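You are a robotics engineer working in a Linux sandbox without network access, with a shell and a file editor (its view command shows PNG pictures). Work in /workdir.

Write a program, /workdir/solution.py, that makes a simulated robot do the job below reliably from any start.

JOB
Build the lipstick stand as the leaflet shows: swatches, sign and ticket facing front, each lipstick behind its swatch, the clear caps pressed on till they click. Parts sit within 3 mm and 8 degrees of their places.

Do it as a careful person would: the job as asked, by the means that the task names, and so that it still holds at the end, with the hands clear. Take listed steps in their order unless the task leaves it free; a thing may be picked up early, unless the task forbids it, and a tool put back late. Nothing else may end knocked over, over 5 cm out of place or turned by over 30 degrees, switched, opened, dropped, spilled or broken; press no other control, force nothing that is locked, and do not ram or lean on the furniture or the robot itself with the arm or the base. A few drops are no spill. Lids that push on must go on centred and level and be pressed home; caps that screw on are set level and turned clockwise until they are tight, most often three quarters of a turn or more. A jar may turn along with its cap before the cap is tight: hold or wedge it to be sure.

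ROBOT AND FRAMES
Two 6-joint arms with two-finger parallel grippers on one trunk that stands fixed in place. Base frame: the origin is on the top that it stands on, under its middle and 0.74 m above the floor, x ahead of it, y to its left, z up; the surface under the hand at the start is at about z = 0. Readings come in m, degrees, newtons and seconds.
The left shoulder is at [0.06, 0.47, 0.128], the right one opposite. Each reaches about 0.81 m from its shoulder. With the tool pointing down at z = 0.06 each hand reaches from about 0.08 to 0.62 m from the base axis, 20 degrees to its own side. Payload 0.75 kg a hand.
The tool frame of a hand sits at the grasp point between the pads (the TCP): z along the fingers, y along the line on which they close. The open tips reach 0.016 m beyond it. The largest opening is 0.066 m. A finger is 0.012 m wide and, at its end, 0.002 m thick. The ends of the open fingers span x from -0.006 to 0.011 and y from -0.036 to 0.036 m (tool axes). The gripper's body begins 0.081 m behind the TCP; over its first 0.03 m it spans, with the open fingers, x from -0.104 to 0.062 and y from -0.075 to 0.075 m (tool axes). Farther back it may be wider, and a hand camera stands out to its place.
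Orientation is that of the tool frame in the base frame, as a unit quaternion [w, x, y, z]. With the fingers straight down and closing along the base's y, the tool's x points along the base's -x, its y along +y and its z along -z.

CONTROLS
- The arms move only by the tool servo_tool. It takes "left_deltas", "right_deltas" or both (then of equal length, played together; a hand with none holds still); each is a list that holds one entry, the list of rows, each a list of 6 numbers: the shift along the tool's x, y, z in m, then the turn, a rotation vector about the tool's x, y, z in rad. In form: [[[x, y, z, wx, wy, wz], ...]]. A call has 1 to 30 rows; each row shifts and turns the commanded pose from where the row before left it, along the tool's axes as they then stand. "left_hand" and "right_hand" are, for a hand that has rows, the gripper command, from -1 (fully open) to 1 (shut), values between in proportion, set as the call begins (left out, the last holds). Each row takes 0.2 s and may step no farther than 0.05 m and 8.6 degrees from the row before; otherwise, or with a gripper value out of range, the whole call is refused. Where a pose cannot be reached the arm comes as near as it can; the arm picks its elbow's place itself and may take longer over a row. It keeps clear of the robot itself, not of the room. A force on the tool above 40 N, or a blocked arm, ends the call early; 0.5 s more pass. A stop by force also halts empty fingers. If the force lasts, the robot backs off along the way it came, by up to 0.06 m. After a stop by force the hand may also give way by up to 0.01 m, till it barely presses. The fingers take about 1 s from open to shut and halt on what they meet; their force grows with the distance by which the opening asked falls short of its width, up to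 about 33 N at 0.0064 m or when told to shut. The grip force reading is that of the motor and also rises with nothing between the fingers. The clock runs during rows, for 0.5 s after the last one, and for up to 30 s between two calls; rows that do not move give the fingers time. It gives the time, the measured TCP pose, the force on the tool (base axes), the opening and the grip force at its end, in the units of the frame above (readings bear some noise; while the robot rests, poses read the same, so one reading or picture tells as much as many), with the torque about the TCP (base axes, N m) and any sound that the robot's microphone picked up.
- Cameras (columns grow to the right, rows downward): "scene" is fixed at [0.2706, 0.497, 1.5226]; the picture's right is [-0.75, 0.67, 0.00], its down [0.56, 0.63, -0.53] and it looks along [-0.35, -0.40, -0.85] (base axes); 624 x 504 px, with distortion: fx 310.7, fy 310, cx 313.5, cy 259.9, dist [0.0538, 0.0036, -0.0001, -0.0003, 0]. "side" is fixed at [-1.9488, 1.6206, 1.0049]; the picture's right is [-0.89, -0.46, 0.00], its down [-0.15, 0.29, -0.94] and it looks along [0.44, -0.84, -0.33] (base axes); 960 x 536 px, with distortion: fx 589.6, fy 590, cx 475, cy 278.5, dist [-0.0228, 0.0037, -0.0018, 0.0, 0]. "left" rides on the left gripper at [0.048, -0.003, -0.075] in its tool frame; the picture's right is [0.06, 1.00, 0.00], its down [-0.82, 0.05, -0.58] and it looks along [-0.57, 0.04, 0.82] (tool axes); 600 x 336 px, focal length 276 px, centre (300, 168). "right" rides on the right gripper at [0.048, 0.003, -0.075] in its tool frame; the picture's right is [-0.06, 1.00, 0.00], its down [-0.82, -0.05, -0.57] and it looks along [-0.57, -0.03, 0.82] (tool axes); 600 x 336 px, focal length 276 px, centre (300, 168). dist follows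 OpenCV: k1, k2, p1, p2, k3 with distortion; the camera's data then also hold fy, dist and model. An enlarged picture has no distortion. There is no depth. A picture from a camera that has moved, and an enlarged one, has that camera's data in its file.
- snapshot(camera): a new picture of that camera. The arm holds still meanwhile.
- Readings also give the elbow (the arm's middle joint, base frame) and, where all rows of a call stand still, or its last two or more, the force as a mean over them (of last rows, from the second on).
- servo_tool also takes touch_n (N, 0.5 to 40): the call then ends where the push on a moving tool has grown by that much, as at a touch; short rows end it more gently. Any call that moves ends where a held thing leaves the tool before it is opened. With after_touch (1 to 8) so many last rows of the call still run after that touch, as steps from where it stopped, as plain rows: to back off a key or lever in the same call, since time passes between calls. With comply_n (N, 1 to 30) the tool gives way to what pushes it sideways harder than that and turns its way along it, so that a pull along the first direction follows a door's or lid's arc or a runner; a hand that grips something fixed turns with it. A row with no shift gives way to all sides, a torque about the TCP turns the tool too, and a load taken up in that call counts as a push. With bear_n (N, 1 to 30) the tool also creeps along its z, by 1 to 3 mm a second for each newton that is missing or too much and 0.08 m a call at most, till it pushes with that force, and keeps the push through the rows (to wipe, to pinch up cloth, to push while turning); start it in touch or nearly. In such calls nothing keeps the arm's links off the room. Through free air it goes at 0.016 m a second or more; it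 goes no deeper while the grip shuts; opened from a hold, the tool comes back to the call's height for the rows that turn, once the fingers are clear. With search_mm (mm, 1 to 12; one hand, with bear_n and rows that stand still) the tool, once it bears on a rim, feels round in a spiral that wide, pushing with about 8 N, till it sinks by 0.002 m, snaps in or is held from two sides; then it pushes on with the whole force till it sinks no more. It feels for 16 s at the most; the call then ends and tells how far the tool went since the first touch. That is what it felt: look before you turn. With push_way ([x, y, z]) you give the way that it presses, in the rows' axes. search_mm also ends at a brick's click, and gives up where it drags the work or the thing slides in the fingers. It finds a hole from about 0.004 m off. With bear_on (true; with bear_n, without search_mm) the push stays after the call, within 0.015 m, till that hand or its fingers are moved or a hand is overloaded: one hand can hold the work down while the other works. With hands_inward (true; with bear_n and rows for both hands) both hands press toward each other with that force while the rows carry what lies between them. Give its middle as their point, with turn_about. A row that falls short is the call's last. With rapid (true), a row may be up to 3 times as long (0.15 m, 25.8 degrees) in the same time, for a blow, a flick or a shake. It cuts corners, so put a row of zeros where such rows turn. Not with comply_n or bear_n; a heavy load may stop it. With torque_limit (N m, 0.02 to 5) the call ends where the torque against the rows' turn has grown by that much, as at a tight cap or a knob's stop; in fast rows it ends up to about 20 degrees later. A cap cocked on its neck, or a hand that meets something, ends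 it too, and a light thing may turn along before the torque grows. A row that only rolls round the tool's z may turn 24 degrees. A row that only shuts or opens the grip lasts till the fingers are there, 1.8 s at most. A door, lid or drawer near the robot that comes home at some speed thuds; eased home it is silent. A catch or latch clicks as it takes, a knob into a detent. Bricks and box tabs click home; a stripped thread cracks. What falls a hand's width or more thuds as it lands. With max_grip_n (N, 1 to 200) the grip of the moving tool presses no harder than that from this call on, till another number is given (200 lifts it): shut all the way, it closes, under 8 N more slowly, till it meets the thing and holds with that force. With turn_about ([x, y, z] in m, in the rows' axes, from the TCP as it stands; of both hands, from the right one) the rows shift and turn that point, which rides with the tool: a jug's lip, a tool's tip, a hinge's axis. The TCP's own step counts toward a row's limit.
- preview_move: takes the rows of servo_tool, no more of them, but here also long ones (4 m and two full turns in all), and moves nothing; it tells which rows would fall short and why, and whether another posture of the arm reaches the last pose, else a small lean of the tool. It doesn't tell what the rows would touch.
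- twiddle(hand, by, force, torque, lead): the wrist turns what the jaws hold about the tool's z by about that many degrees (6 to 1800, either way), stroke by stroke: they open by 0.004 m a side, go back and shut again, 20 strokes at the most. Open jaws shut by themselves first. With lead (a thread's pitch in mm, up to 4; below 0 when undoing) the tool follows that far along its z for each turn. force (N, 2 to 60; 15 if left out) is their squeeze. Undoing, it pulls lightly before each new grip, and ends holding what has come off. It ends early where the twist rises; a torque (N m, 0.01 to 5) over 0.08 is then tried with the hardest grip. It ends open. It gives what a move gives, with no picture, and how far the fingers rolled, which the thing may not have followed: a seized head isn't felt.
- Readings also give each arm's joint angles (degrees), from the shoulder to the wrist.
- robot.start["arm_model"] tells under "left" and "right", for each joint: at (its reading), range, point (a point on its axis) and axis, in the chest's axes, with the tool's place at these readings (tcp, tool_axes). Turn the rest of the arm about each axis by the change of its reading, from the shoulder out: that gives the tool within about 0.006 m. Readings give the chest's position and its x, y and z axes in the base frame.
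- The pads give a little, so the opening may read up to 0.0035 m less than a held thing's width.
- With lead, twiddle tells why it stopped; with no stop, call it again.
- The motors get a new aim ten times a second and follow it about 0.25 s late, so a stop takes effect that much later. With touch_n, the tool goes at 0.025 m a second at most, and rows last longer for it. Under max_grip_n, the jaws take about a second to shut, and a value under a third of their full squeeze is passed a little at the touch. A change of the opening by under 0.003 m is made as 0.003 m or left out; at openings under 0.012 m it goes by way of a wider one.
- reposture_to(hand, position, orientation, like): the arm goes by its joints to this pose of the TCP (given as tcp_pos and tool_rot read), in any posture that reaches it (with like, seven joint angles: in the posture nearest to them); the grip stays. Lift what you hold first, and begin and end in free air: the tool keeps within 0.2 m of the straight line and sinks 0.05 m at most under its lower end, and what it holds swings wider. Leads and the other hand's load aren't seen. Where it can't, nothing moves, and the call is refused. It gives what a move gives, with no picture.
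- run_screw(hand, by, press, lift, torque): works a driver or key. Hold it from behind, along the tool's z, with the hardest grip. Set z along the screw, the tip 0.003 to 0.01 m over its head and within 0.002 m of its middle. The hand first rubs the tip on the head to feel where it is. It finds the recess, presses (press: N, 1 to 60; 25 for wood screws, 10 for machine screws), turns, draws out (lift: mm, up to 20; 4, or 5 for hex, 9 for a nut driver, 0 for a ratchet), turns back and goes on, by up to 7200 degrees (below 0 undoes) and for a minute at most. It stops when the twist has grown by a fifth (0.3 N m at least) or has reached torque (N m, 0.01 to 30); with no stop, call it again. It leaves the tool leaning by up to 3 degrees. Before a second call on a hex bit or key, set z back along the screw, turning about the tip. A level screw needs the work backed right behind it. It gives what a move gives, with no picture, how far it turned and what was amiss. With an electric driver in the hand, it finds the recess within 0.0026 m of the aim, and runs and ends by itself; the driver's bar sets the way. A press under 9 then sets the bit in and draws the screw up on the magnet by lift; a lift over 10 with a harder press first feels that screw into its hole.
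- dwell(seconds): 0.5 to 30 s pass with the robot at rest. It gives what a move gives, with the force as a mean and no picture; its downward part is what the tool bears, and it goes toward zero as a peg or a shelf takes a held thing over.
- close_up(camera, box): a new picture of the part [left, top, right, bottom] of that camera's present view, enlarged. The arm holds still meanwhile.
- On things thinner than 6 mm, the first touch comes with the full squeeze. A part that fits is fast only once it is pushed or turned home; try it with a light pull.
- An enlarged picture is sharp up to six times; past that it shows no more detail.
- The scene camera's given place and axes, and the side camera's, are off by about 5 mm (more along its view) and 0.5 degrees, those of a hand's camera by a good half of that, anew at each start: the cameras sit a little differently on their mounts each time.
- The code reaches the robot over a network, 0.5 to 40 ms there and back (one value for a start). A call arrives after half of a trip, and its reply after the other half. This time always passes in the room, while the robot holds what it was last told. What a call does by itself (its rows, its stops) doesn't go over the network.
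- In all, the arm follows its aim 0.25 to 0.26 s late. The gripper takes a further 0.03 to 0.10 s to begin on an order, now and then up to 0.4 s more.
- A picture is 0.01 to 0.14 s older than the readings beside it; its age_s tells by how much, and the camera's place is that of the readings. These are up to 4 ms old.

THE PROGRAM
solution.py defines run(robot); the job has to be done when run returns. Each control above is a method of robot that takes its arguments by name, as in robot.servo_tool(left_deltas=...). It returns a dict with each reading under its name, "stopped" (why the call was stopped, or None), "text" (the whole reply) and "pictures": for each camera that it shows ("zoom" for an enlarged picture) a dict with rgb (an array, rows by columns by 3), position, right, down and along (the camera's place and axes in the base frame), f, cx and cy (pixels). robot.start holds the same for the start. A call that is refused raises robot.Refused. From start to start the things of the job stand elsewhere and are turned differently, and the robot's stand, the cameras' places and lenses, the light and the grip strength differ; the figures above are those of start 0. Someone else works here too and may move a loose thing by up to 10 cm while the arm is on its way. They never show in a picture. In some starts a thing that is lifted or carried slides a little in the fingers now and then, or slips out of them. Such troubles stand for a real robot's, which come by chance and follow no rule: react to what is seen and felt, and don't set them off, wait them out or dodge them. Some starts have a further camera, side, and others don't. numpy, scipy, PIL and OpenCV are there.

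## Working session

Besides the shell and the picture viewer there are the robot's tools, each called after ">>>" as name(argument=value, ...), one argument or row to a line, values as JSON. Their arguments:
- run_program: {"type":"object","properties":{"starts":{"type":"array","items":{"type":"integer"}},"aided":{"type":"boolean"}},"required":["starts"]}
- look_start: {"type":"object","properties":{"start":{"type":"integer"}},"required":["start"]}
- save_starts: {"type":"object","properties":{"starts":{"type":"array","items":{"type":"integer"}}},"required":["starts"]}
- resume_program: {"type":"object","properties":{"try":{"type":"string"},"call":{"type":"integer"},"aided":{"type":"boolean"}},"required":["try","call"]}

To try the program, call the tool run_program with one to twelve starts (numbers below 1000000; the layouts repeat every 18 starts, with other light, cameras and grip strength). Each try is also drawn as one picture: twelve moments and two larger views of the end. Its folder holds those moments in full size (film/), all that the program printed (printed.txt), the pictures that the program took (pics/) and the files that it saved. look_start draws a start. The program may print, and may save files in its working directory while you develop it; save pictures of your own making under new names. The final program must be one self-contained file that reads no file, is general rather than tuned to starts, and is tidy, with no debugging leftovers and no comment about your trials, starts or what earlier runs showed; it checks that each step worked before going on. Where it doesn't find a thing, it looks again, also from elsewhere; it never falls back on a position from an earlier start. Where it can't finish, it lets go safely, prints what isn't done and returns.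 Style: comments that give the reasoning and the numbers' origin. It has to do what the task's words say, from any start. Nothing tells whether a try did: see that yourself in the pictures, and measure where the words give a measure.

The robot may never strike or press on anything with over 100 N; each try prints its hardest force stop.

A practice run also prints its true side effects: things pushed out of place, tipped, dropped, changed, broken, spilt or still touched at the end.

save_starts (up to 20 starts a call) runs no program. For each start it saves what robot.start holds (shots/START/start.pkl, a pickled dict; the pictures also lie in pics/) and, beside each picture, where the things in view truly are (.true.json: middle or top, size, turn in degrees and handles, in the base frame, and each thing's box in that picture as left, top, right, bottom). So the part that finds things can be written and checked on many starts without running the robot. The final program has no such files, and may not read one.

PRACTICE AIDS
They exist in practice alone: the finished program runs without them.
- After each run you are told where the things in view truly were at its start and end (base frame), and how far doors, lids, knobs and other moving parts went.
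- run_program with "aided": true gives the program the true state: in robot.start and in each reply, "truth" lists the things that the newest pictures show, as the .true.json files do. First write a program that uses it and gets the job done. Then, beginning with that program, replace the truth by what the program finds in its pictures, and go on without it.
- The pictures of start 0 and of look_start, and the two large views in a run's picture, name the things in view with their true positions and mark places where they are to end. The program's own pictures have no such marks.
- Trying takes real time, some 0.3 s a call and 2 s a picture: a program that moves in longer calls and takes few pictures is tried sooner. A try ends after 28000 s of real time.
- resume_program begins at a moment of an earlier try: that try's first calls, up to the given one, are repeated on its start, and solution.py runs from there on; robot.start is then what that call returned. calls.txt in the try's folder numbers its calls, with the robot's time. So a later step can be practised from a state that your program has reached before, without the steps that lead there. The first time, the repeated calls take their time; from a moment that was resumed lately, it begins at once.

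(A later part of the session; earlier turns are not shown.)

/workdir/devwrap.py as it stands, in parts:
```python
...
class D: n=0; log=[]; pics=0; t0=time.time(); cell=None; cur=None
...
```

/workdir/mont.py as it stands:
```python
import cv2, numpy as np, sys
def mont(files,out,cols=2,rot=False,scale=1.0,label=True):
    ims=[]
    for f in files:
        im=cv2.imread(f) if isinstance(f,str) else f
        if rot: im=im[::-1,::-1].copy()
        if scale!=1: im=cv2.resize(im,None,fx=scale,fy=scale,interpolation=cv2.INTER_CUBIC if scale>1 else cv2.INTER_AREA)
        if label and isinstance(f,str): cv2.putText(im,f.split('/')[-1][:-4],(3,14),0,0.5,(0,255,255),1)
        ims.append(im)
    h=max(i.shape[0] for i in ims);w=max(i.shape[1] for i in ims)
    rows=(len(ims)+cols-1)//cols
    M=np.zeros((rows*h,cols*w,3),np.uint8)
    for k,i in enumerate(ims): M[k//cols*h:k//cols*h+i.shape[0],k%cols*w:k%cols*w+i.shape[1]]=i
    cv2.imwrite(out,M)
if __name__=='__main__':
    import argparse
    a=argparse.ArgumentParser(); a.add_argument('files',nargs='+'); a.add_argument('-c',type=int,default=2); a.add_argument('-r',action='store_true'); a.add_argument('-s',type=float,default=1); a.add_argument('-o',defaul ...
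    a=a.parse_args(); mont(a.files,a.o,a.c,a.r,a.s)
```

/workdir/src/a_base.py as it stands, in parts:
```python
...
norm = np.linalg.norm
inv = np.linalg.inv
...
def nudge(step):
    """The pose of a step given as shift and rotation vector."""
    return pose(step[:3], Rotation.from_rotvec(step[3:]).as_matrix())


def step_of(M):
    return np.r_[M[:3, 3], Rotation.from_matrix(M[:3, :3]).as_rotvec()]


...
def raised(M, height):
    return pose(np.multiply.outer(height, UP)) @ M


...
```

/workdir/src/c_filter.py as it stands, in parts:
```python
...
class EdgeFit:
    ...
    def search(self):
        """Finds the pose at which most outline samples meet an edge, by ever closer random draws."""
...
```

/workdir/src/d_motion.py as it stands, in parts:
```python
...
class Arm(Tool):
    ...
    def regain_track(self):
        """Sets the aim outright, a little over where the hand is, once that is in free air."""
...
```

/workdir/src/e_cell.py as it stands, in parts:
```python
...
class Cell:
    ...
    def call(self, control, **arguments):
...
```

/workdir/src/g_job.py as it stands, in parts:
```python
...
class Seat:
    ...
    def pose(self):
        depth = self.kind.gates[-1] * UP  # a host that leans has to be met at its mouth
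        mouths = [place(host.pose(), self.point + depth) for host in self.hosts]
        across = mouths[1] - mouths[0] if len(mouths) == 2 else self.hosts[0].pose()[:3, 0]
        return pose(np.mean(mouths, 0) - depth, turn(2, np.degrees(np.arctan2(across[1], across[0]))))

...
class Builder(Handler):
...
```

```bash
cd /workdir && cat src/g_job.py
```

```text
# ----------------------------------------------------------------------------------------------
# How each kind of part is held and seated
# ----------------------------------------------------------------------------------------------
class Grip:
    """A way to hold a part: the pinched point, the heading of the hand (0 closes along the part's
    y, with the camera toward -x) and a tilt about the closing line that lowers the camera's side."""

    def __init__(self, point, yaw, tilt, width, cost):
        self.tool = pose(np.array(point) * MM, turn(2, yaw) @ turn(1, -tilt) @ DOWN) @ pose(-PINCH)
        self.width, self.cost = width * MM, cost


def grips(points, yaws, tilts, width, best_tilt=0, cost=0.0):
    return [Grip(point, yaw, tilt, width, cost + abs(tilt - best_tilt) / 60 + 0.1 * k)
            for k, point in enumerate(points) for yaw in yaws for tilt in tilts]


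class Kind:
    """In millimetres: tips are the points that enter the seat first, gates the heights over the seat
    at which they can catch on a rim, and play how far they may be off. Forces press the part home."""

    def __init__(self, grips_, tips, gates, play, round_=False, squeeze=200, forces=(3,)):
        self.grips, self.tips, self.squeeze, self.forces = grips_, np.array(tips, float) * MM, squeeze, forces
        self.gates, self.clear, self.play = np.array(gates) * MM, gates[0] * MM, play * MM
        self.spins = pose(R=turn(2, np.arange(0, 360, 15) if round_ else np.zeros(1)))


STEEP, BOTH_ENDS, FOOT = range(-45, 46, 15), [(-PANEL_X, 0, 0), (PANEL_X, 0, 0)], [(0, 0, 0)]
KINDS = {
    PANEL: Kind(grips([(0, 42, 101)], (0, 180), STEEP, 26) + grips([(0, 49, 101)], (90, -90), STEEP, 6, cost=0.2),
                [(0, -40, -14), (0, 40, -14)], [14], 0.45),
    BAR: Kind(grips([(0, 0, 10)], (0, 180), range(-30, 31, 10), 38), BOTH_ENDS, [14.5], 0.85),
    SIGN: Kind(grips([(0, 0, 75)], (0, 180), STEEP, 3), BOTH_ENDS, [30, 20, 10], 0.7),
    LIPSTICK: Kind(grips([(0, 0, 24)], (0,), range(10, 71, 10), 20, 30), FOOT, [16 - HOLE_FLOOR], 1.0, round_=True),
    CAP: Kind(grips([(0, 0, 30)], (0,), range(0, 71, 10), 21, 20), FOOT, [68 - COLLAR, 48 - COLLAR], 0.5,
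              round_=True, forces=(4, 8, 12, 16, 20, 24, 28, 32)),
    TICKET: Kind(grips([(0, 0, 31)], (0, 180), STEEP, 3), [(-35, 0, 0), (35, 0, 0)], [TICKET_DEPTH], 0.7),
    CUP: Kind(grips([(0, 0, 31)], (0,), range(0, 61, 10), 35.6, 20), FOOT, [CUP_DEPTH], 1.0, round_=True),
}
CHAMFER = 0.8 * MM  # every mouth has one, and it draws a part in from that much farther off


class Seat:
    """Where a part belongs: at a point of one host, or between the same points of two."""

    def __init__(self, name, shape, hosts, point, fits=lambda part: True):
        self.name, self.shape, self.hosts, self.point, self.fits = name, shape, hosts, np.array(point) * MM, fits
        self.kind, self.part = KINDS[shape], None

    def pose(self):
        depth = self.kind.gates[-1] * UP  # a host that leans has to be met at its mouth
        mouths = [place(host.pose(), self.point + depth) for host in self.hosts]
        across = mouths[1] - mouths[0] if len(mouths) == 2 else self.hosts[0].pose()[:3, 0]
        return pose(np.mean(mouths, 0) - depth, turn(2, np.degrees(np.arctan2(across[1], across[0]))))

    def error(self, part):
        """Sideways offset, height and lean (degrees) of a part's tips against the seat."""
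        M = inv(self.pose()) @ part.pose()
        off = place(M, self.kind.tips) - self.kind.tips
        return norm(off[:, :2], axis=1).max(), off[:, 2].max(), lean(M)

    def holds(self, part):
        """The job allows 3 mm and 8 degrees."""
        return all(np.less(self.error(part), (3 * MM, 2.5 * MM, 7)))


# ----------------------------------------------------------------------------------------------
# Taking a part and seating it
# ----------------------------------------------------------------------------------------------
LOOK_BACK = 60 * MM  # this far back along the fingers, the camera sees the whole part above their tips
OPEN_TO_TAKE, OPEN_TO_LEAVE, LIFT = 18 * MM, 10 * MM, 35 * MM


def backed(M, distance):
    return M @ pose(-distance * UP)


class Handler(Finder):
    # -- choosing a grip -----------------------------------------------------------------------
    def ease(self, arm, tools, lift, width, ignore):
        """How easily each of a stack of poses is entered along the fingers and left upward."""
        ways = np.stack([tools, backed(tools, 25 * MM), backed(tools, LOOK_BACK), raised(tools, lift)], 1)
        Q = arm.joints_for(ways)
        room, score = joint_room(Q).min(1), np.full(len(tools), -np.inf)
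        near = np.flatnonzero(room > 0)
        if len(near):
            gaps, heights = arm.clearance(Q[near, :3].reshape(-1, 6), width, np.zeros((0, 3)), [arm.other, *ignore])
            gap = np.where(heights > 0, gaps, 0).reshape(-1, 3).min(1)
            fine = 1.5 * np.tanh(room[near] / 15) + 1.5 * np.tanh(gap / (7 * MM)) - np.abs(Q[near, 0, 3]) / 200
            score[near] = np.where(gap > 1.5 * MM, fine, -np.inf)
        return score

    def choose(self, parts, seat):
        """The part, the arm, the grip and the part's spin that are easiest both where it is and at its seat."""
        kind, best = seat.kind, (-np.inf, None)
        for arm, grip in itertools.product(self.arms, kind.grips):
            put = self.ease(arm, seat.pose() @ kind.spins @ grip.tool, kind.clear + 15 * MM,
                            grip.width + OPEN_TO_LEAVE, parts).max()
            for part in parts if put > -np.inf else ():
                take = self.ease(arm, part.pose() @ kind.spins @ grip.tool, LIFT, grip.width + OPEN_TO_TAKE, [])
                score = take.max() + put - grip.cost - 0.5 * self.failures.count((part, grip))
                if score > best[0]:
                    best = (score, (part, arm, grip, kind.spins[take.argmax()]))
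        if best[1] is None:
            raise Stuck(f"no hand can take a {parts[0].name} to its place")
        return best[1]

    # -- taking --------------------------------------------------------------------------------
    def confirm(self, arm, part):
        """Measures a part with that hand's camera."""
        if not self.examine(arm, [part], place(part.pose(), part.shape.corners))[0].passed:
            raise Gone(part)

    def take(self, part, arm, grip, spin):
        kind, tips = KINDS[part.shape], PINCH + np.outer((-0.5, 0.5), (0, grip.width, 0))
        part.hand_to(part.parent, spin)

        def tool():
            return part.pose() @ grip.tool

        arm.claim([tool(), backed(tool(), LOOK_BACK), raised(tool(), LIFT)])
        arm.grip(grip.width + OPEN_TO_TAKE)
        arm.travel(arm.joints_for(backed(tool(), LOOK_BACK)))
        self.confirm(arm, part)
        arm.slide(backed(tool(), 25 * MM))
        arm.settle(arm.joints_for(backed(tool(), 25 * MM)), tips, 1.5 * MM)
        self.confirm(arm, part)
        arm.slide(tool(), pace=6 * MM)
        arm.settle(arm.joints_for(tool()), tips, 0.7 * MM)
        arm.grip(0, max_grip_n=kind.squeeze)
        if not max(-4.5 * MM, -0.7 * grip.width) < arm.width - grip.width < 2 * MM:  # the pads give 3.5 mm
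            raise Gone(part)
        part.taken_from = part.pose()
        part.hand_to(arm)
        part.loosen(spread((0.7, 1, 0.7), 1.2), arm.pose() @ pose(PINCH))
        arm.held, arm.held_width, part.sunk = part, arm.width, -1.0
        arm.slide(raised(arm.pose(), LIFT), free=False, pace=6 * MM)

    def let_go(self, arm, parent):
        """Takes the push off, opens and backs away along the fingers."""
        part, arm.held = arm.held, None
        arm.play_aims([arm.aim_for(arm.q)])
        part.hand_to(parent)
        part.loosen(spread(0.7, 1))
        arm.grip(arm.held_width + OPEN_TO_LEAVE + MM)
        arm.slide(backed(arm.pose(), LOOK_BACK))

    # -- seating -------------------------------------------------------------------------------
    def inspect(self, arm, seat, part):
        """Fits a part and its hosts to a picture of that hand; True if the part was made out."""
        *hosts, fit = self.examine(arm, [*seat.hosts, part], place(part.pose(), part.shape.corners))
        return fit.passed

    def align(self, arm, seat, tried, least):
        """Looks from the holding hand, then at least so often from the other, till part and seat are
        known against each other to a third of what the mouth takes."""
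        part, kind = arm.held, seat.kind
        self.inspect(arm, seat, part)
        for looks in range(3):
            ends = np.split(place(part.pose(), kind.tips), len(seat.hosts))
            doubts = [doubt(self.filter.between(part, host), end) for host, end in zip(seat.hosts, ends)]
            if looks >= least and max(doubts) < (kind.play + CHAMFER) / 3.5:
                break
            host, end = seat.hosts[np.argmax(doubts)], ends[np.argmax(doubts)]
            focus = np.vstack([end + 35 * MM * UP, end - 20 * MM * UP])
            focus = np.vstack([focus + step for step in 20 * MM * np.vstack([np.eye(3)[:2], -np.eye(3)[:2]])])
            if not arm.other.travel_to_any(self.best_views(arm.other, part, host, end, focus, tried)):
                break
            tried.append(arm.other.camera.pose()[:3, 3])
            self.examine(arm.other, [host, part], focus)

    def peck(self, arm, mouth, free):
        """Dips the tips from just over a pose to just under it; False if they land on a rim there."""
        kind = KINDS[arm.held.shape]
        tips = place(arm.held.local, kind.tips)
        tip = tips.mean(0)
        level = place(mouth, tip)[2]
        hover = arm.swung(arm.joints_for(mouth), tip, level + 3 * MM)
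        arm.slide(arm.pose(hover), free, pace=4 * MM)
        arm.settle(hover, tips, 0.5 * kind.play, free)
        for dip in (3.5 * MM, 6 * MM):
            arm.follow(np.linspace(arm.q, arm.swung(arm.q, tip, level - dip), 4)[1:], free=False)
            if place(arm.pose(), tip)[2] < level - 2.2 * MM:
                return True
        arm.follow([arm.swung(arm.q, tip, level + 5 * MM)], free=False, primed=True)
        return False

    def enter(self, arm, tool):
        """Passes the gates one by one; after a miss it tries a little to either side."""
        kind = KINDS[arm.held.shape]
        for gate in kind.gates:
            aside = unit(np.r_[self.rng.standard_normal(2), 0]) * (kind.play + CHAMFER) * 0.7
            if not any(self.peck(arm, pose(side * aside) @ tool(gate), gate == kind.clear) for side in (0, 1, -1)):
                return False
        return True

    def press_home(self, arm, seat, tool):
        """True once the part is down, or a cap has clicked."""
        part, clicks = arm.held, self.clicks
        arm.slide(tool(-MM), free=False, pace=2.5 * MM)
        goal = arm.q
        for newtons in seat.kind.forces:
            if part.shape is CAP and self.clicks > clicks:
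                break
            arm.press(goal, part.local[:3, 3], newtons)
        if part.shape is CAP:
            return self.clicks > clicks
        self.inspect(arm, seat, part)
        return seat.error(part)[1] < 2.5 * MM

    def put(self, arm, seat):
        part, kind = arm.held, seat.kind
        spin = kind.spins[self.ease(arm, seat.pose() @ kind.spins @ inv(part.local), kind.clear + 15 * MM,
                                    arm.width + OPEN_TO_LEAVE, [part]).argmax()]

        def tool(height):
            return raised(seat.pose(), height) @ spin @ inv(part.local)

        if arm.other.width < FULLY_OPEN - 3 * MM:
            arm.other.grip(FULLY_OPEN)
        front = pose(-12 * MM * seat.pose()[:3, 1] * (part.shape is BAR))  # lets the camera see the pegs
        arm.claim([tool(0), tool(kind.clear + 20 * MM)])
        arm.travel(arm.joints_for(front @ tool(kind.clear + 20 * MM)))
        tried = []
        for attempt in range(4):
            arm.slide(front @ tool(kind.clear + 8 * MM))
            self.align(arm, seat, tried, min(attempt, 1))
            arm.claim([tool(0), backed(tool(0), LOOK_BACK)])
            if self.enter(arm, tool) and self.press_home(arm, seat, tool):
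                self.let_go(arm, self.plinth)
                self.inspect(arm, seat, part)
                return
            self.lift_clear(arm, seat)
            sigma, about = self.freedom(part)
            part.loosen(sigma / 3, about)
        raise Stuck(f"the {part.name} doesn't go into its place")

    def lift_clear(self, arm, seat):
        rise = seat.kind.clear + 8 * MM - seat.error(arm.held)[1]
        arm.slide(raised(arm.pose(), np.clip(rise, 5 * MM, 60 * MM)), free=False, pace=5 * MM)


# ----------------------------------------------------------------------------------------------
# The job
# ----------------------------------------------------------------------------------------------
class Builder(Handler):
    def __init__(self, robot):
        super().__init__(robot)
        self.failures, self.done = [], []

    def colours(self, shape):
        """All known parts of a shape, with their colours read."""
        parts = [part for part in self.parts if part.shape is shape]
        for part in parts:
            if part.colours is None:
                self.read(part)
        return parts

    def ranked(self, shape, paler):
        """A test for the paler, or the darker, of the two bars or cups."""
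        def fits(part):
            return part is (max if paler else min)(self.colours(shape), key=lambda one: one.colours.mean())
        return fits

    def matching(self, swatches, number):
        """A test for the lipstick that goes with one of the swatches. Light and shade change the
        brightness more than the hue, and all six are matched together."""
        def fits(part):
            sticks = self.colours(LIPSTICK)
            gap = swatches[:, None] - np.array([stick.colours[0] for stick in sticks])
            rows, columns = linear_sum_assignment(gap.var(-1) + 0.15 * gap.mean(-1) ** 2)
            return (number, sticks.index(part)) in zip(rows, columns)
        return fits

    def seats(self):
        """The leaflet's steps. The back row comes before the front row, which would be in its way."""
        plinth, names = [self.plinth], ("left", "middle", "right")
        for side in (1, -1):
            yield Seat(f"{names[side + 1]} panel", PANEL, plinth, (side * PANEL_X, PANEL_Y, PLINTH_TOP))
        panels = [seat.part for seat in self.done[1::-1]]
        yield Seat("pale bar", BAR, panels, LOW_STEP, self.ranked(BAR, True))
        yield Seat("dark bar", BAR, panels, HIGH_STEP, self.ranked(BAR, False))
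        bars = [seat.part for seat in self.done[3:1:-1]]
        yield Seat("sign", SIGN, panels, NOTCH)
        swatches = np.vstack([bar.colours for bar in bars])
        holes = list(itertools.product(zip(("back", "front"), bars), zip(names, (-HOLE_PITCH, 0, HOLE_PITCH))))
        for k, ((row, bar), (name, x)) in enumerate(holes):
            yield Seat(f"{row} {name} lipstick", LIPSTICK, [bar], (x, 0, HOLE_FLOOR), self.matching(swatches, k))
        for seat in self.done[5:11]:
            yield Seat(f"cap of the {seat.name}", CAP, [seat.part], (0, 0, COLLAR))
        yield Seat("ticket", TICKET, plinth, (0, TICKET_Y, PLINTH_TOP - TICKET_DEPTH))
        for name, side in (("white cup", -1), ("grey cup", 1)):
            yield Seat(name, CUP, plinth, (side * CUP_X, CUP_Y, PLINTH_TOP - CUP_DEPTH), self.ranked(CUP, side < 0))

    def seek(self, part):
        """Looks for a part round its last place; somebody may have moved it by 0.1 m, or it fell."""
        around = part.pose()[:2, 3] + np.array([[-0.13], [0.13]])
        if part in self.parts:
            self.strike_off(part)
        self.take_stock(np.clip(around, *WORK_AREA))

    def fill(self, seat):
        """One try at a seat, going on from wherever the last one ended."""
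        arm = next((arm for arm in self.arms if arm.held), None)
        if arm is None:
            if any(part.shape is seat.shape for part in self.missing) and (seat.shape is not CAP or not self.loose(CAP)):
                self.take_stock(WORK_AREA)
            self.colours(seat.shape)
            parts = [seat.part] if seat.part else list(filter(seat.fits, self.loose(seat.shape)))
            if not parts:
                raise Stuck(f"the {seat.name} is nowhere to be seen")
            part, arm, grip, spin = self.choose(parts, seat)
            self.failures.append((part, grip))
            self.take(part, arm, grip, spin)
            seat.part = part
        self.put(arm, seat)
        if not seat.holds(seat.part):
            raise Stuck(f"the {seat.name} doesn't sit right")

    def recover(self, seat, trouble):
        """Gets the hands into free air and finds out where things are now."""
        lost = trouble.part if isinstance(trouble, Gone) else None
        for arm in self.arms:
            if arm.holds():
                arm.slide(raised(arm.pose(), 25 * MM), free=False, pace=5 * MM)
            elif arm.held:
                lost = arm.held
                self.let_go(arm, None)
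            elif min(arm.clearance(arm.q[None])) < MARGIN:
                arm.grip(max(arm.width, 30 * MM))
                arm.slide(backed(arm.pose(), 40 * MM), free=False)
        if lost is not None:
            seat.part = None if lost is seat.part else seat.part
            self.seek(lost)

    def carry_out(self, seat):
        for tries_left in range(5, -1, -1):
            try:
                self.fill(seat)
                self.done.append(seat)
                return
            except Stuck as trouble:
                print(f"{seat.name}: {trouble}")
                if not tries_left:
                    raise
                self.recover(seat, trouble)

    def withdraw(self):
        """Sets down what a hand still holds, where it was taken from, and parks both arms."""
        for arm in self.arms:
            if arm.holds():
                tool = arm.held.taken_from @ inv(arm.held.local)
                arm.travel(arm.joints_for(raised(tool, LIFT)))
                arm.slide(tool, free=False, pace=4 * MM)
            if arm.held:
                self.let_go(arm, None)
        for arm in self.arms:
            arm.park()


def run(robot):
    builder, doing = Builder(robot), "finding the parts"
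    try:
        builder.survey()
        for seat in builder.seats():
            doing = seat.name
            builder.carry_out(seat)
        print("The stand is built.")
    except Stuck as trouble:
        print(f"Not done: {doing} ({trouble}), nor the leaflet's steps after it.")
    try:
        builder.withdraw()
    except Stuck as trouble:
        print(f"The arms could not withdraw: {trouble}")
```

```bash
cd /workdir && cat x5.py devwrap.py build.py lg.py mo.py
```

```text
import resource, builtins
SKIP=()
@wrap(Builder,'recover')
def _(old,self,seat,trouble):
    say('TROUBLE',seat.name,trouble); old(self,seat,trouble)
def run(robot):
    D.robot=robot; summary=[]
    try:
        if RESUME: c,_,D.n=load(RESUME)
        else:
            c=Builder(robot); c.survey(); say('SURVEYED missing',[p.name for p in c.missing])
            if c.missing: print('missing',[p.name for p in c.missing])
        for k,seat in enumerate(c.seats()):
            if k<len(c.done): continue
            if k>LAST: break
            save_state(c,k); say('STEP',k,seat.name); D.pecks=''
            try: c.carry_out(seat)
            except Stuck as e:
                say('FAILED',e); print('FAILED',k,e)
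                if k<5 or any(a.held for a in c.arms): raise
                c.done.append(seat)
            finally: summary.append(f'{k}{D.pecks}')
            say('DONE',k,D.pecks)
        save_state(c,99); c.withdraw()
    except Exception: say(traceback.format_exc()); print(traceback.format_exc()[-400:])
    print(' '.join(summary),f'{resource.getrusage(0).ru_maxrss>>10}MB cpu {time.process_time():.0f}')
    finish()
# ---------------- development wrapper ----------------
import pickle, time, os, traceback, sys
np.set_printoptions(suppress=True, linewidth=200, precision=2)
class D: n=0; log=[]; pics=0; t0=time.time(); cell=None; cur=None
def say(*a):
    s=' '.join(str(x) for x in a); D.log.append(f'[{D.n} {getattr(D,"clock",0):.0f}s] {s}')
    if hasattr(D,'robot'): open('live.txt','a').write(D.log[-1]+'\n')
def loud(*a):
    say(*a); print(f'[{D.n}]',*a)
def flush():
    if D.cur is not None:
        pic,fits,n=D.cur; D.cur=None
        im=(255*(pic.rgb/255)**.75).astype('u1')[:,:,::-1].copy()
        c,_=cv2.findContours(pic.fingers,cv2.RETR_LIST,cv2.CHAIN_APPROX_NONE);cv2.drawContours(im,c,-1,(255,128,0),1)
        for name,(u,ag,ol,ok,sup) in fits.items():
            for p,a,o in zip(u,ag,ol):
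                if abs(p).max()<5000: cv2.circle(im,(int(p[0]),int(p[1])),1 if o else 0,((0,255,0) if ok else (0,255,255)) if a else (0,0,255),-1)
        im=im[::-1,::-1].copy()
        cv2.putText(im,f'{n} {pic.tool.hand} '+' '.join(f'{k[:12]}:{v[4]:.2f}' for k,v in fits.items()),(3,14),0,.45,(255,255,0),1)
        cv2.imwrite(f'o{n:04d}.jpg',im,[1,88])
def wrap(cls,name):
    def deco(f):
        old=getattr(cls,name)
        setattr(cls,name,lambda self,*a,**k:f(old,self,*a,**k))
    return deco
@wrap(Cell,'call')
def _(old,self,control,**k):
    flush()
    r=old(self,control,**k); D.n+=1
    D.clock=r.get('clock',getattr(D,'clock',0))
    if r.get('stopped'): say('STOP',r['stopped'])
    for l in r.get('text','').split('\n'):
        if any(w in l.lower() for w in('sound','heard','click','thud','microphone')): say('SOUND',l)
    if 'truth' in r: D.truth=r['truth']
    return r
@wrap(Cell,'picture')
def _(old,self,arm,*a,**k):
    p=old(self,arm,*a,**k); D.cur=(p,{},D.n); D.pics+=1
    if SAVE_PICS:
        D.light=1; dump((self,p),f'p{D.n:04d}.pkl'); D.light=0
    return p
def record(pic,fit,name):
    if D.cur is not None and D.cur[0] is pic and fit.seen:
        u=pic.project(place(fit.frame.pose(),fit.samples[:,POINT]))
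        D.cur[1][name]=(u,getattr(fit,'agrees',np.zeros(len(u),bool)),fit.outline,fit.passed,fit.support)
@wrap(Cell,'fit')
def _(old,self,pic,frame,*a,**k):
    f=old(self,pic,frame,*a,**k); (getattr(D,'tracking',0) or record(pic,f,getattr(frame,'name','fingers')))
    if not getattr(D,'tracking',0) and f.seen: say('  fit',getattr(frame,'name','fingers'),f.passed,f'{f.support:.2f} n={f.outline.sum()} z={norm(f.z):.1f}')
    return f
def mmdeg(s): return s*([1000]*3+[57.3]*3)
@wrap(Cell,'track')
def _(old,self,pic,part,*a,**k):
    M=inv(pic.pose())@part.pose(); D.tracking=1
    f=old(self,pic,part,*a,**k); record(pic,f,f'{part.name}{self.filter.blocks.index(part)}'); D.tracking=0
    if f.passed and f.support>.6:
        J,off,con,mer=f.profiles(max(3,int(f.scale.mean()*.0012))); kk=(mer*np.exp(-.5*(off/off[-1]*1.5)**2)).argmax(1); m=mer[np.arange(len(kk)),kk]
        D.res.append((part.name,part.parent in self.arms,part.parent is pic.tool,f.samples[:,[NUMBER,KIND]].astype('u1'),(off[kk]/f.scale*1000).astype('f2'),m.astype('f2'),f.scale.mean()/1000,D.n))
    say('  track',pic.tool.hand,f'f={pic.f:.0f}',part.name,f.passed,f'{f.support:.2f} n={f.outline.sum()} z={norm(f.z):.1f}',mmdeg(step_of(inv(M)@inv(pic.pose())@part.pose())))
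    return f
@wrap(Arm,'follow')
def _(old,self,postures,*a,**k):
    old(self,postures,*a,**k)
    if getattr(D,'quiet',0): return
    e=mmdeg(step_of(inv(pose(self.pose(postures[-1])[:3,3]))@pose(self.pose()[:3,3])))[:3]
    say(sys._getframe(2).f_code.co_name,self.hand,len(postures),'dq',self.q-postures[-1],'mm',e,'F',self.cell.reply[self.hand+'_contact_force'],f'w={self.width*1000:.1f}')
D.lags=[]; D.res=[]
@wrap(Arm,'learn_lag')
def _(old,self,side,moved):
    D.lags.append((self.hand,inverse(SHOULDER[self.hand],self.command),self.q,side,moved,self.held is not None,D.n)); old(self,side,moved)
@wrap(Arm,'settle')
def _(old,self,goal,points,tol,*a):
    n=D.n; D.quiet=1
    try: old(self,goal,points,tol,*a)
    finally: D.quiet=0
    say('settle',self.hand,D.n-n,'calls',((place(self.pose(),points)-place(self.pose(goal),points))*1000).ravel())
@wrap(Arm,'press')
def _(old,self,goal,point,N):
    old(self,goal,point,N); say('press',N,'dq',self.q-goal,'mm',(place(self.pose(),point)-place(self.pose(goal),point))*1000,'F',self.cell.reply[self.hand+'_contact_force'],f'w={self.width*1000:.1f}')
@wrap(Handler,'peck')
def _(old,self,arm,mouth,free):
    r=old(self,arm,mouth,free); say('PECK',r); D.pecks=getattr(D,'pecks','')+'+-'[not r]; return r
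@wrap(Handler,'press_home')
def _(old,self,*a):
    r=old(self,*a); say('HOME',r); D.pecks=getattr(D,'pecks','')+'Hh'[not r]; return r
@wrap(Finder,'try_at')
def _(old,self,part,M,pics):
    D.vs=[]; D.tracking=1; r=old(self,part,M,pics); D.tracking=0
    say('try_at',part.name,r,M[:2,3]*1000,f'{heading(M):.0f} lean {lean(M):.0f}',np.array(D.vs),len(part.pictures))
    if r and lean(M)>45: loud('LYING',part.name,M[:2,3]*1000)
    return r
@wrap(Finder,'verify')
def _(old,self,*a):
    v=old(self,*a); getattr(D,'vs',[]).append(v); return v
@wrap(Finder,'read')
def _(old,self,part):
    h=heading(part.pose()); old(self,part); say('read',part.name,part.colours.ravel(),f'{h:.0f}->{heading(part.pose()):.0f}')
@wrap(Finder,'strike_off')
def _(old,self,part):
    say('strike_off',part.name,part.pose()[:3,3]*1000); old(self,part)
Seat.__getstate__=lambda self:{**vars(self),'fits':None}
Part.__getstate__=lambda self:{**vars(self),'pictures':[]} if getattr(D,'light',0) else vars(self)
Picture.__getstate__=lambda self:{**vars(self),'rgb':self.rgb.astype('u1')}
Picture.__setstate__=lambda self,d:vars(self).update(d,rgb=d['rgb'].astype('f4'))
Grip.__reduce__=lambda self:(int,(0,))
@wrap(Cell,'best_views')
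def _(old,self,arm,part,host,pts,*a):
    t=time.time(); Q=old(self,arm,part,host,pts,*a); say('best_views',len(Q),f'doubt {doubt(self.filter.between(part,host),pts)*1000:.2f} t={time.time()-t:.1f}'); return Q
@wrap(Arm,'route')
def _(old,self,goal):
    t=time.time(); r=old(self,goal)
    if r is None or time.time()-t>1.5: say('route',self.hand,r is not None,f't={time.time()-t:.1f}',np.array(self.clearance(np.array([self.q,goal])))[:,:].ravel()*1000)
    return r
@wrap(Arm,'grip')
def _(old,self,w,**k):
    old(self,w,**k); say('grip',self.hand,f'{w*1000:.1f} -> {self.width*1000:.1f}',self.cell.reply[self.hand+'_grip_force'])
@wrap(Seat,'error')
def _(old,self,part):
    e=old(self,part); say('seat error',part.name,f'{e[0]*1000:.2f} {e[1]*1000:.2f} {e[2]:.1f}'); return e
@wrap(Handler,'choose')
def _(old,self,*a,**k):
    t=time.time(); r=old(self,*a,**k)
    say('choose',r[0].name,r[0].pose()[:3,3]*1000,r[1].hand,'toolz',r[2].tool[:3,2],'toolx',r[2].tool[:3,0],f'w={r[2].width*1000:.0f} spin {heading(r[3]):.0f} t={time.time()-t:.1f}'); return r
NAMED={k:v for k,v in list(globals().items()) if isinstance(v,(Shape,type)) and getattr(v,'__module__',None)==__name__}
NAMED.update({'stock_'+v.name:v for v in STOCK}); NAMED.update({'kind_'+v.name:KINDS[v.shape] for v in STOCK[1:]})
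IDS={id(v):k for k,v in NAMED.items()}
class Pk(pickle.Pickler):
    def persistent_id(self,o): return 'robot' if o is getattr(D,'robot',D) else IDS.get(id(o))
class Un(pickle.Unpickler):
    def persistent_load(self,k): return getattr(D,'robot',None) if k=='robot' else NAMED[k]
def dump(o,f):
    with open(f,'wb') as h: Pk(h).dump(o)
def load(f): return Un(open(f,'rb')).load()
def save_state(cell,tag): dump((cell,tag,D.n),f'state_{D.n:04d}.pkl')
def finish():
    flush(); pickle.dump(D.lags,open('lags.pkl','wb')); pickle.dump(D.res,open('res.pkl','wb')); open('log.txt','w').write('\n'.join(D.log)+'\n'); print('calls',D.n,'pics',D.pics,f'{time.time()-D.t0:.0f}s')
SAVE_PICS=False; RESUME=None; LAST=99; FIRST=0
"""build.py final | build.py X.py [VAR=value ...]  -> solution.py"""
import sys,glob
src='\n'.join(open(f).read().rstrip('\n')+'\n\n' for f in sorted(glob.glob('/workdir/src/*.py'))).rstrip('\n')+'\n'
if sys.argv[1]!='final':
    src+='\n'+open('/workdir/devwrap.py').read()+'\n'+open(sys.argv[1]).read()+'\n'+'\n'.join(sys.argv[2:])+'\n'
compile(src,'solution.py','exec')
open('/workdir/solution.py','w').write(src)
"""lg.py 20_8 a b [regex]: compact log"""
import sys,re,glob
r,s=sys.argv[1].split('_'); d=f'/workdir/runs/{int(r):03d}_start{s}'
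import os
f=d+'/log.txt' if os.path.exists(d+'/log.txt') else d+'/live.txt'
for l in open(f):
    m=re.match(r'\[(\d+) ',l)
    if not m or not int(sys.argv[2])<=int(m.group(1))<=int(sys.argv[3]): continue
    if len(sys.argv)>4 and not re.search(sys.argv[4],l): continue
    l=re.sub(r'dq \[.*?\] ','',l); l=re.sub(r' \d+s\]','',l)[1:]
    l=re.sub(r'-?\d+\.\d*',lambda m:m.group(0) if 0<float(m.group(0))<=1 and re.search(r'(True|False) $',l[:m.start()]) else f'{float(m.group(0)):.1f}'.replace('-0.0','0').replace('.0',''),l)
    print(re.sub(r'\s+',' ',l).replace('[ ','[').replace(' ]',']')[:150])
import sys,glob
from mont import mont
d=sorted(glob.glob(f'/workdir/runs/{int(sys.argv[1].split("_")[0]):03d}_start'+(sys.argv[1].split('_')[1] if '_' in sys.argv[1] else '*')))[0]
fs=[]
for a in sys.argv[2:]:
    lo,hi=(a.split('-')+[a])[:2]
    fs+=[f for f in sorted(glob.glob(d+'/o*.jpg')) if int(lo)<=int(f[-8:-4])<=int(hi)]
import cv2
mont([cv2.imread(f) for f in fs],'/workdir/tmp/m.png',2 if len(fs)<=4 else 3,scale=1 if len(fs)<=4 else .85)
```

```bash
cd /workdir && for s in 7 8 9 10 11; do tail -n 3 runs/020_start$s/printed.txt | cut -c1-400; grep -E "STEP" runs/020_start$s/log.txt | awk '{printf "%s%s:%s ", $1,$2,$4}' | tr -d '[]'; echo; done; ls runs/020_start8 | head -30 | tr '\n' ' '; du -sh runs; df -h /workdir | tail -1
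```

```text
0+H 1--+H 2+H 3+H 4++-+H 5+H+H+H+H+H 6+H 7+H 8+H---+H 9+H 10-----+H 11++h++h++h++h++h++h++h++h++h++h++h++h 287MB cpu 199
calls 1168 pics 190 3566s
59148s:0 96233s:1 177322s:2 215386s:3 246450s:4 298536s:5 446704s:6 469742s:7 493774s:8 582883s:9 607926s:10 6701030s:11 

0+H 1+H 2--+h+h-+h+H 3+H 4++---++-+h+---+++H 5+h+H 6+H 7+H 8---+H 9--+H 10 11++h++h++h++h++h++h++h++h++h++h++h++h++h++h++h++h++h++h++h++h++h++h++h++ 351MB cpu 206
calls 1572 pics 254 4809s
54136s:0 92223s:1 124268s:2 252447s:3 286505s:4 450747s:5 496836s:6 518868s:7 543901s:8 596984s:9 6321024s:10 7771227s:11 

0+H 1+H 2+H 3+H 4+++H+++H 5+H 6+H 7-+H 8+H----+H 9+H 10--+H 11+--+h++h++h++h++h++h++h++h++h++h++h++h++h++h++h++h++h++h++h 286MB cpu 173
calls 1306 pics 190 3587s
54133s:0 92211s:1 127255s:2 170324s:3 210374s:4 311540s:5 344593s:6 371629s:7 398664s:8 491773s:9 521820s:10 558869s:11 

0+H 1+H 2+H 3--+h+H 4+++H 5+H 6+H 7---+H+H 8+H 9+H 10--+H 11++h++h++h++--++h++h++h++h 296MB cpu 143
calls 905 pics 157 2685s
59145s:0 87218s:1 123262s:2 161320s:3 241470s:4 291548s:5 315584s:6 338620s:7 411717s:8 437762s:9 467805s:10 505853s:11 

0-+H 1+H 2+H 3+H 4 293MB cpu 88
calls 297 pics 69 843s
56140s:0 127290s:1 165334s:2 206418s:3 247482s:4 
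calls.txt film film.png lags.pkl live.txt log.txt o0006.jpg o0008.jpg o0011.jpg o0013.jpg o0015.jpg o0017.jpg o0019.jpg o0023.jpg o0025.jpg o0027.jpg o0030.jpg o0032.jpg o0034.jpg o0037.jpg o0039.jpg o0041.jpg o0044.jpg o0047.jpg o0049.jpg o0051.jpg o0053.jpg o0057.jpg o0059.jpg o0065.jpg 3.7G	runs
/dev/vda        252G  5.6G   76G   7% /
```

```bash
cd /workdir && cat > t.py <<'E'
import re,glob,numpy as np
for kind in ('follow_chain','slide'):
  v=[];w=[]
  for f in glob.glob('runs/020_start*/log.txt'):
    for l in open(f):
        m=re.search(kind+r' (\w+) (\d+) dq \[(.*?)\] mm \[(.*?)\]',l)
        if m: v.append(np.linalg.norm(np.array(m.group(4).split(),float))); w.append(np.abs(np.array(m.group(3).split(),float)).max())
  print(kind,len(v),np.percentile(v,[50,80,90,95,98,99]).round(1),np.percentile(w,[50,80,90,95,98,99]).round(1))
E
python t.py; cat x6.py | head -40
```

```text
follow_chain 700 [  1.9   3.5  12.5 187.3 347.4 382.9] [  0.5   0.9   4.3  64.   95.7 130.7]
slide 870 [ 1.5  2.6  4.2  8.8 18.5 38.5] [ 0.4  0.6  1.   2.9  8.4 13.5]
import re
def run(robot):
    D.robot=robot
    c=Builder(robot); L,R=c.arms; rng=np.random.default_rng(1); out=[]
    def rows_to(arm,Q):
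        M=arm.command; rows=[]
        for q in Q:
            s=step_of(inv(M)@forward(SHOULDER[arm.hand],q)); rows.append(s.tolist()); M=M@nudge(s)
        return rows
    def prev(arm,Q):
        t=robot.preview_move(**{arm.hand+'_deltas':[rows_to(arm,Q)]})['text']
        m=re.search(r'\(row (\d+): ([^;]*);',t)
        return (int(m.group(1))-1,m.group(2)) if m else (None,t)
    def probe(arm,goal):
        Q=np.linspace(arm.q,goal,15)[1:]; k,why=prev(arm,Q)
        if k is None: out.append((arm.hand,arm.other.q,goal,'free')); return
        if k==0: return
        Q=np.vstack([Q[:k],np.linspace(Q[k-1],Q[k],13)[1:]]); k,why=prev(arm,Q)
        if k is not None: out.append((arm.hand,arm.other.q,Q[k],why))
    def sample(arm,lo,hi,tilt=70):
        while 1:
            M=pose(rng.uniform(lo,hi),turn(2,rng.uniform(-180,180))@turn(1,rng.uniform(-tilt,tilt))@turn(2,rng.uniform(-180,180))@DOWN)
            q=inverse(SHOULDER[arm.hand],M)
            if joint_room(q)>0: return q
    for a in c.arms: a.regain_track()
    for a in c.arms: a.park()
    for k in range(500): probe(R,sample(R,(0,-.52,.02),(.25,-.02,.15)))
    for k in range(200): probe(L,sample(L,(0,-.05,.02),(.25,.45,.15)))
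    for a,b in ((R,L),(L,R)):
        for n in range(6):
            while 1:
                q=sample(a,(.2,-.1,.2),(.4,.1,.28),45)
                g,h=a.clearance(q[None])
                if g>.03 and h>.17 and a.route(q) is not None: break
            a.travel(q); p=a.pose()[:3,3]
            for k in range(70): probe(b,sample(b,p-[.12,.12,.1],p+[.12,.12,.1]))
        a.park()
    pickle.dump(out,open('probe.pkl','wb'))
    import collections; print(collections.Counter(o[3] for o in out))
```

```bash
cd /workdir && cp -r src old/src_ctx7a && cat > x7.py <<'E'
def run(robot):
    D.robot=robot
    c=Builder(robot); L,R=c.arms
    for a in c.arms: a.regain_track()
    def rows_to(arm,M,n):
        s=step_of(inv(arm.command)@M)/n
        for k in range(n): arm.command=arm.command@nudge(s)
        return [s.tolist()]*n
    M=L.command.copy(); T=M.copy(); T[:3,3]=R.command[:3,3]+[0,.05,-.03]
    rows=rows_to(L,T,12)
    print(robot.preview_move(left_deltas=[rows]))
    r=c.call('servo_tool',left_deltas=[rows]); print({k:v for k,v in r.items() if k not in('pictures','truth') and 'left' not in k and 'right' not in k})
    rows=rows_to(L,raised(T,-.0)@pose((0,0.03,0)),3)
    r=c.call('servo_tool',left_deltas=[rows]); print(r['text'][:300])
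    r=c.call('servo_tool',right_deltas=[[[-.045,0,0,0,0,0]]*14]); print(r['text'][:400])
E
python build.py x7.py
```

```text
(no output)
```

>>> run_program(
  starts=[0],
  aided=true,
)

```text
start 0: the program ran to its end; ended at 5 s after 6 calls; force stops 0; side effects: none; picture: runs/023_start0/film.png
truly, at the start (base frame, m): lipstick stand plinth middle [0.27, 0.021, 0.011], turned -85.0 degrees; stepped side panel middle [0.291, 0.26, 0.066], turned -90.0 degrees; stepped side panel middle [0.291, 0.2, 0.066], turned -90.0 degrees; pale swatch bar middle [0.289, -0.251, 0.008], turned -79.0 degrees; dark swatch bar middle [0.406, -0.226, 0.008], turned -92.0 degrees; header sign middle [0.403, 0.28, 0.047], turned -90.0 degrees; white swab cup middle [0.087, 0.207, 0.021], turned -65.0 degrees; grey swab cup middle [0.174, 0.249, 0.021], turned -62.0 degrees; beige lipstick middle [0.222, -0.291, 0.034], turned -93.0 degrees; pink lipstick middle [0.127, -0.089, 0.034], turned -63.0 degrees; orange lipstick middle [0.239, -0.43, 0.034], turned -120.0 degrees; red lipstick middle [0.1, -0.174, 0.034], turned -66.0 degrees; purple lipstick middle [0.097, -0.287, 0.034], turned -126.0 degrees; brown lipstick middle [0.218, -0.234, 0.034], turned -88.0 degrees; lipstick stand leaflet middle [0.551, -0.194, 0.133], turned -92.0 degrees
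truly, at the end (base frame, m): lipstick stand plinth middle [0.27, 0.021, 0.011], turned -85.0 degrees; stepped side panel middle [0.291, 0.26, 0.066], turned -90.0 degrees; stepped side panel middle [0.291, 0.2, 0.066], turned -90.0 degrees; pale swatch bar middle [0.289, -0.251, 0.008], turned -79.0 degrees; dark swatch bar middle [0.406, -0.226, 0.008], turned -92.0 degrees; header sign middle [0.403, 0.28, 0.047], turned -90.0 degrees; white swab cup middle [0.087, 0.207, 0.021], turned -65.0 degrees; grey swab cup middle [0.174, 0.249, 0.021], turned -62.0 degrees; beige lipstick middle [0.222, -0.291, 0.034], turned -93.0 degrees; pink lipstick middle [0.127, -0.089, 0.034], turned -63.0 degrees; orange lipstick middle [0.239, -0.43, 0.034], turned -120.0 degrees; red lipstick middle [0.1, -0.174, 0.034], turned -66.0 degrees; purple lipstick middle [0.097, -0.287, 0.034], turned -126.0 degrees; brown lipstick middle [0.218, -0.234, 0.034], turned -88.0 degrees; lipstick stand leaflet middle [0.551, -0.194, 0.133], turned -92.0 degrees
 [0.239, -0.43, 0.034], 'size': [0.021, 0.021, 0.068], 'yaw': -120.0, 'tilt': 0, 'foot_top_z': [0.0, 0.068]}, {'name': 'red lipstick', 'centre': [0.1, -0.174, 0.034], 'size': [0.021, 0.021, 0.068], 'yaw': -66.0, 'tilt': 0, 'foot_top_z': [0.0, 0.068]}, {'name': 'purple lipstick', 'centre': [0.097, -0.287, 0.034], 'size': [0.021, 0.021, 0.068], 'yaw': -126.0, 'tilt': 0, 'foot_top_z': [0.0, 0.068]}, {'name': 'brown lipstick', 'centre': [0.218, -0.234, 0.034], 'size': [0.021, 0.021, 0.068], 'yaw': -88.0, 'tilt': 0, 'foot_top_z': [0.0, 0.068]}, {'name': 'lipstick stand leaflet', 'centre': [0.551, -0.194, 0.133], 'size': [0.42, 0.193, 0.265], 'yaw': -92.0, 'tilt': 0, 'foot_top_z': [0.0, 0.265]}], 'pictures': {}}
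{'stopped': None, 'text': "clock: 2.5\nleft_tcp_pos: [0.2877, -0.005, 0.2255]\nleft_tool_rot: [-0.001, 0.003, 1.0, 0.003]\nleft_contact_force: [-2.3, 4.7, -0.5]\nleft_wrist_torque: [-0.18, -0.06, -0.02]\nleft_width: 0.066\nleft_grip_force: 0.0\nleft_joint angles: [64.4, 48.2, 0.0, 13.7, 0.0, 118.5, 64.0]\nleft_elbow: [0.174, 0.2331, 0.2839]\nleft hand out of reach, approached as far as the arm can: row 1 (row 1: the arm is stretched; short by 0.019 m and 0.0 degrees)\nright_tcp_pos: [0.3125, -0.2768, 0.3129]\nright_tool_rot: [-0.005, -0.002, 1.0, -0.003]\nright_contact_force: [-4.3, -3.1, -5.7]\nright_wrist_torque: [0.11, -0.21, 0.0]\nright_width: 0.066\nright_grip_force: 0.0\nright_joint angles: [37.3, -5.4, 0.0, 79.8, 0.1, 106.2, 37.2]\nright_elbow: [0.085, -0.4511, 0.4319]\nleft joints allow a turn about the tool's z of: [240.0, -110.0]\nchest position: [0.0002, -0.0, 0.1278]\nchest axes: [[1.0, 0.0, 0.0], [0.0, 1.0, 0.0], [0.0, 0.0, 1.0]]", 'clock': 2.5, 'chest position': [0.0002, -0.0, 0.1278], 'chest axes': [[1.0, 0.0, 0.0], [0.0, 1.0, 0.0], [0.0, 0.0, 1.0]]}
clock: 3.6
left_tcp_pos: [0.2885, 0.0212, 0.2134]
left_tool_rot: [-0.006, 0.002, 1.0, 0.012]
left_contact_force: [9.3, -16.9, 5.6]
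left_wrist_torque: [0.11, 0.18, 0.01]
left_width: 0.066
left_grip_force: 0.1
left_joint angles: [63.0, 34.1, 0.0, 42.4, 0.0, 105.1, 62.7]
left_elbow: [0.159, 0.276, 0.34
clock: 5.2
left_tcp_pos: [0.2885, 0.0213, 0.2129]
left_tool_rot: [-0.006, 0.002, 1.0, 0.013]
left_contact_force: [8.9, -15.9, 5.1]
left_wrist_torque: [0.15, 0.14, 0.0]
left_width: 0.066
left_grip_force: 0.0
left_joint angles: [63.0, 34.1, 0.0, 42.5, 0.0, 105.0, 62.7]
left_elbow: [0.159, 0.276, 0.3429]
right_tcp_pos: [0.4823, -0.2759, 0.3149]
right_tool_rot: [-0.001, 0.0, 1.0, 0.001]
right_contact_
```

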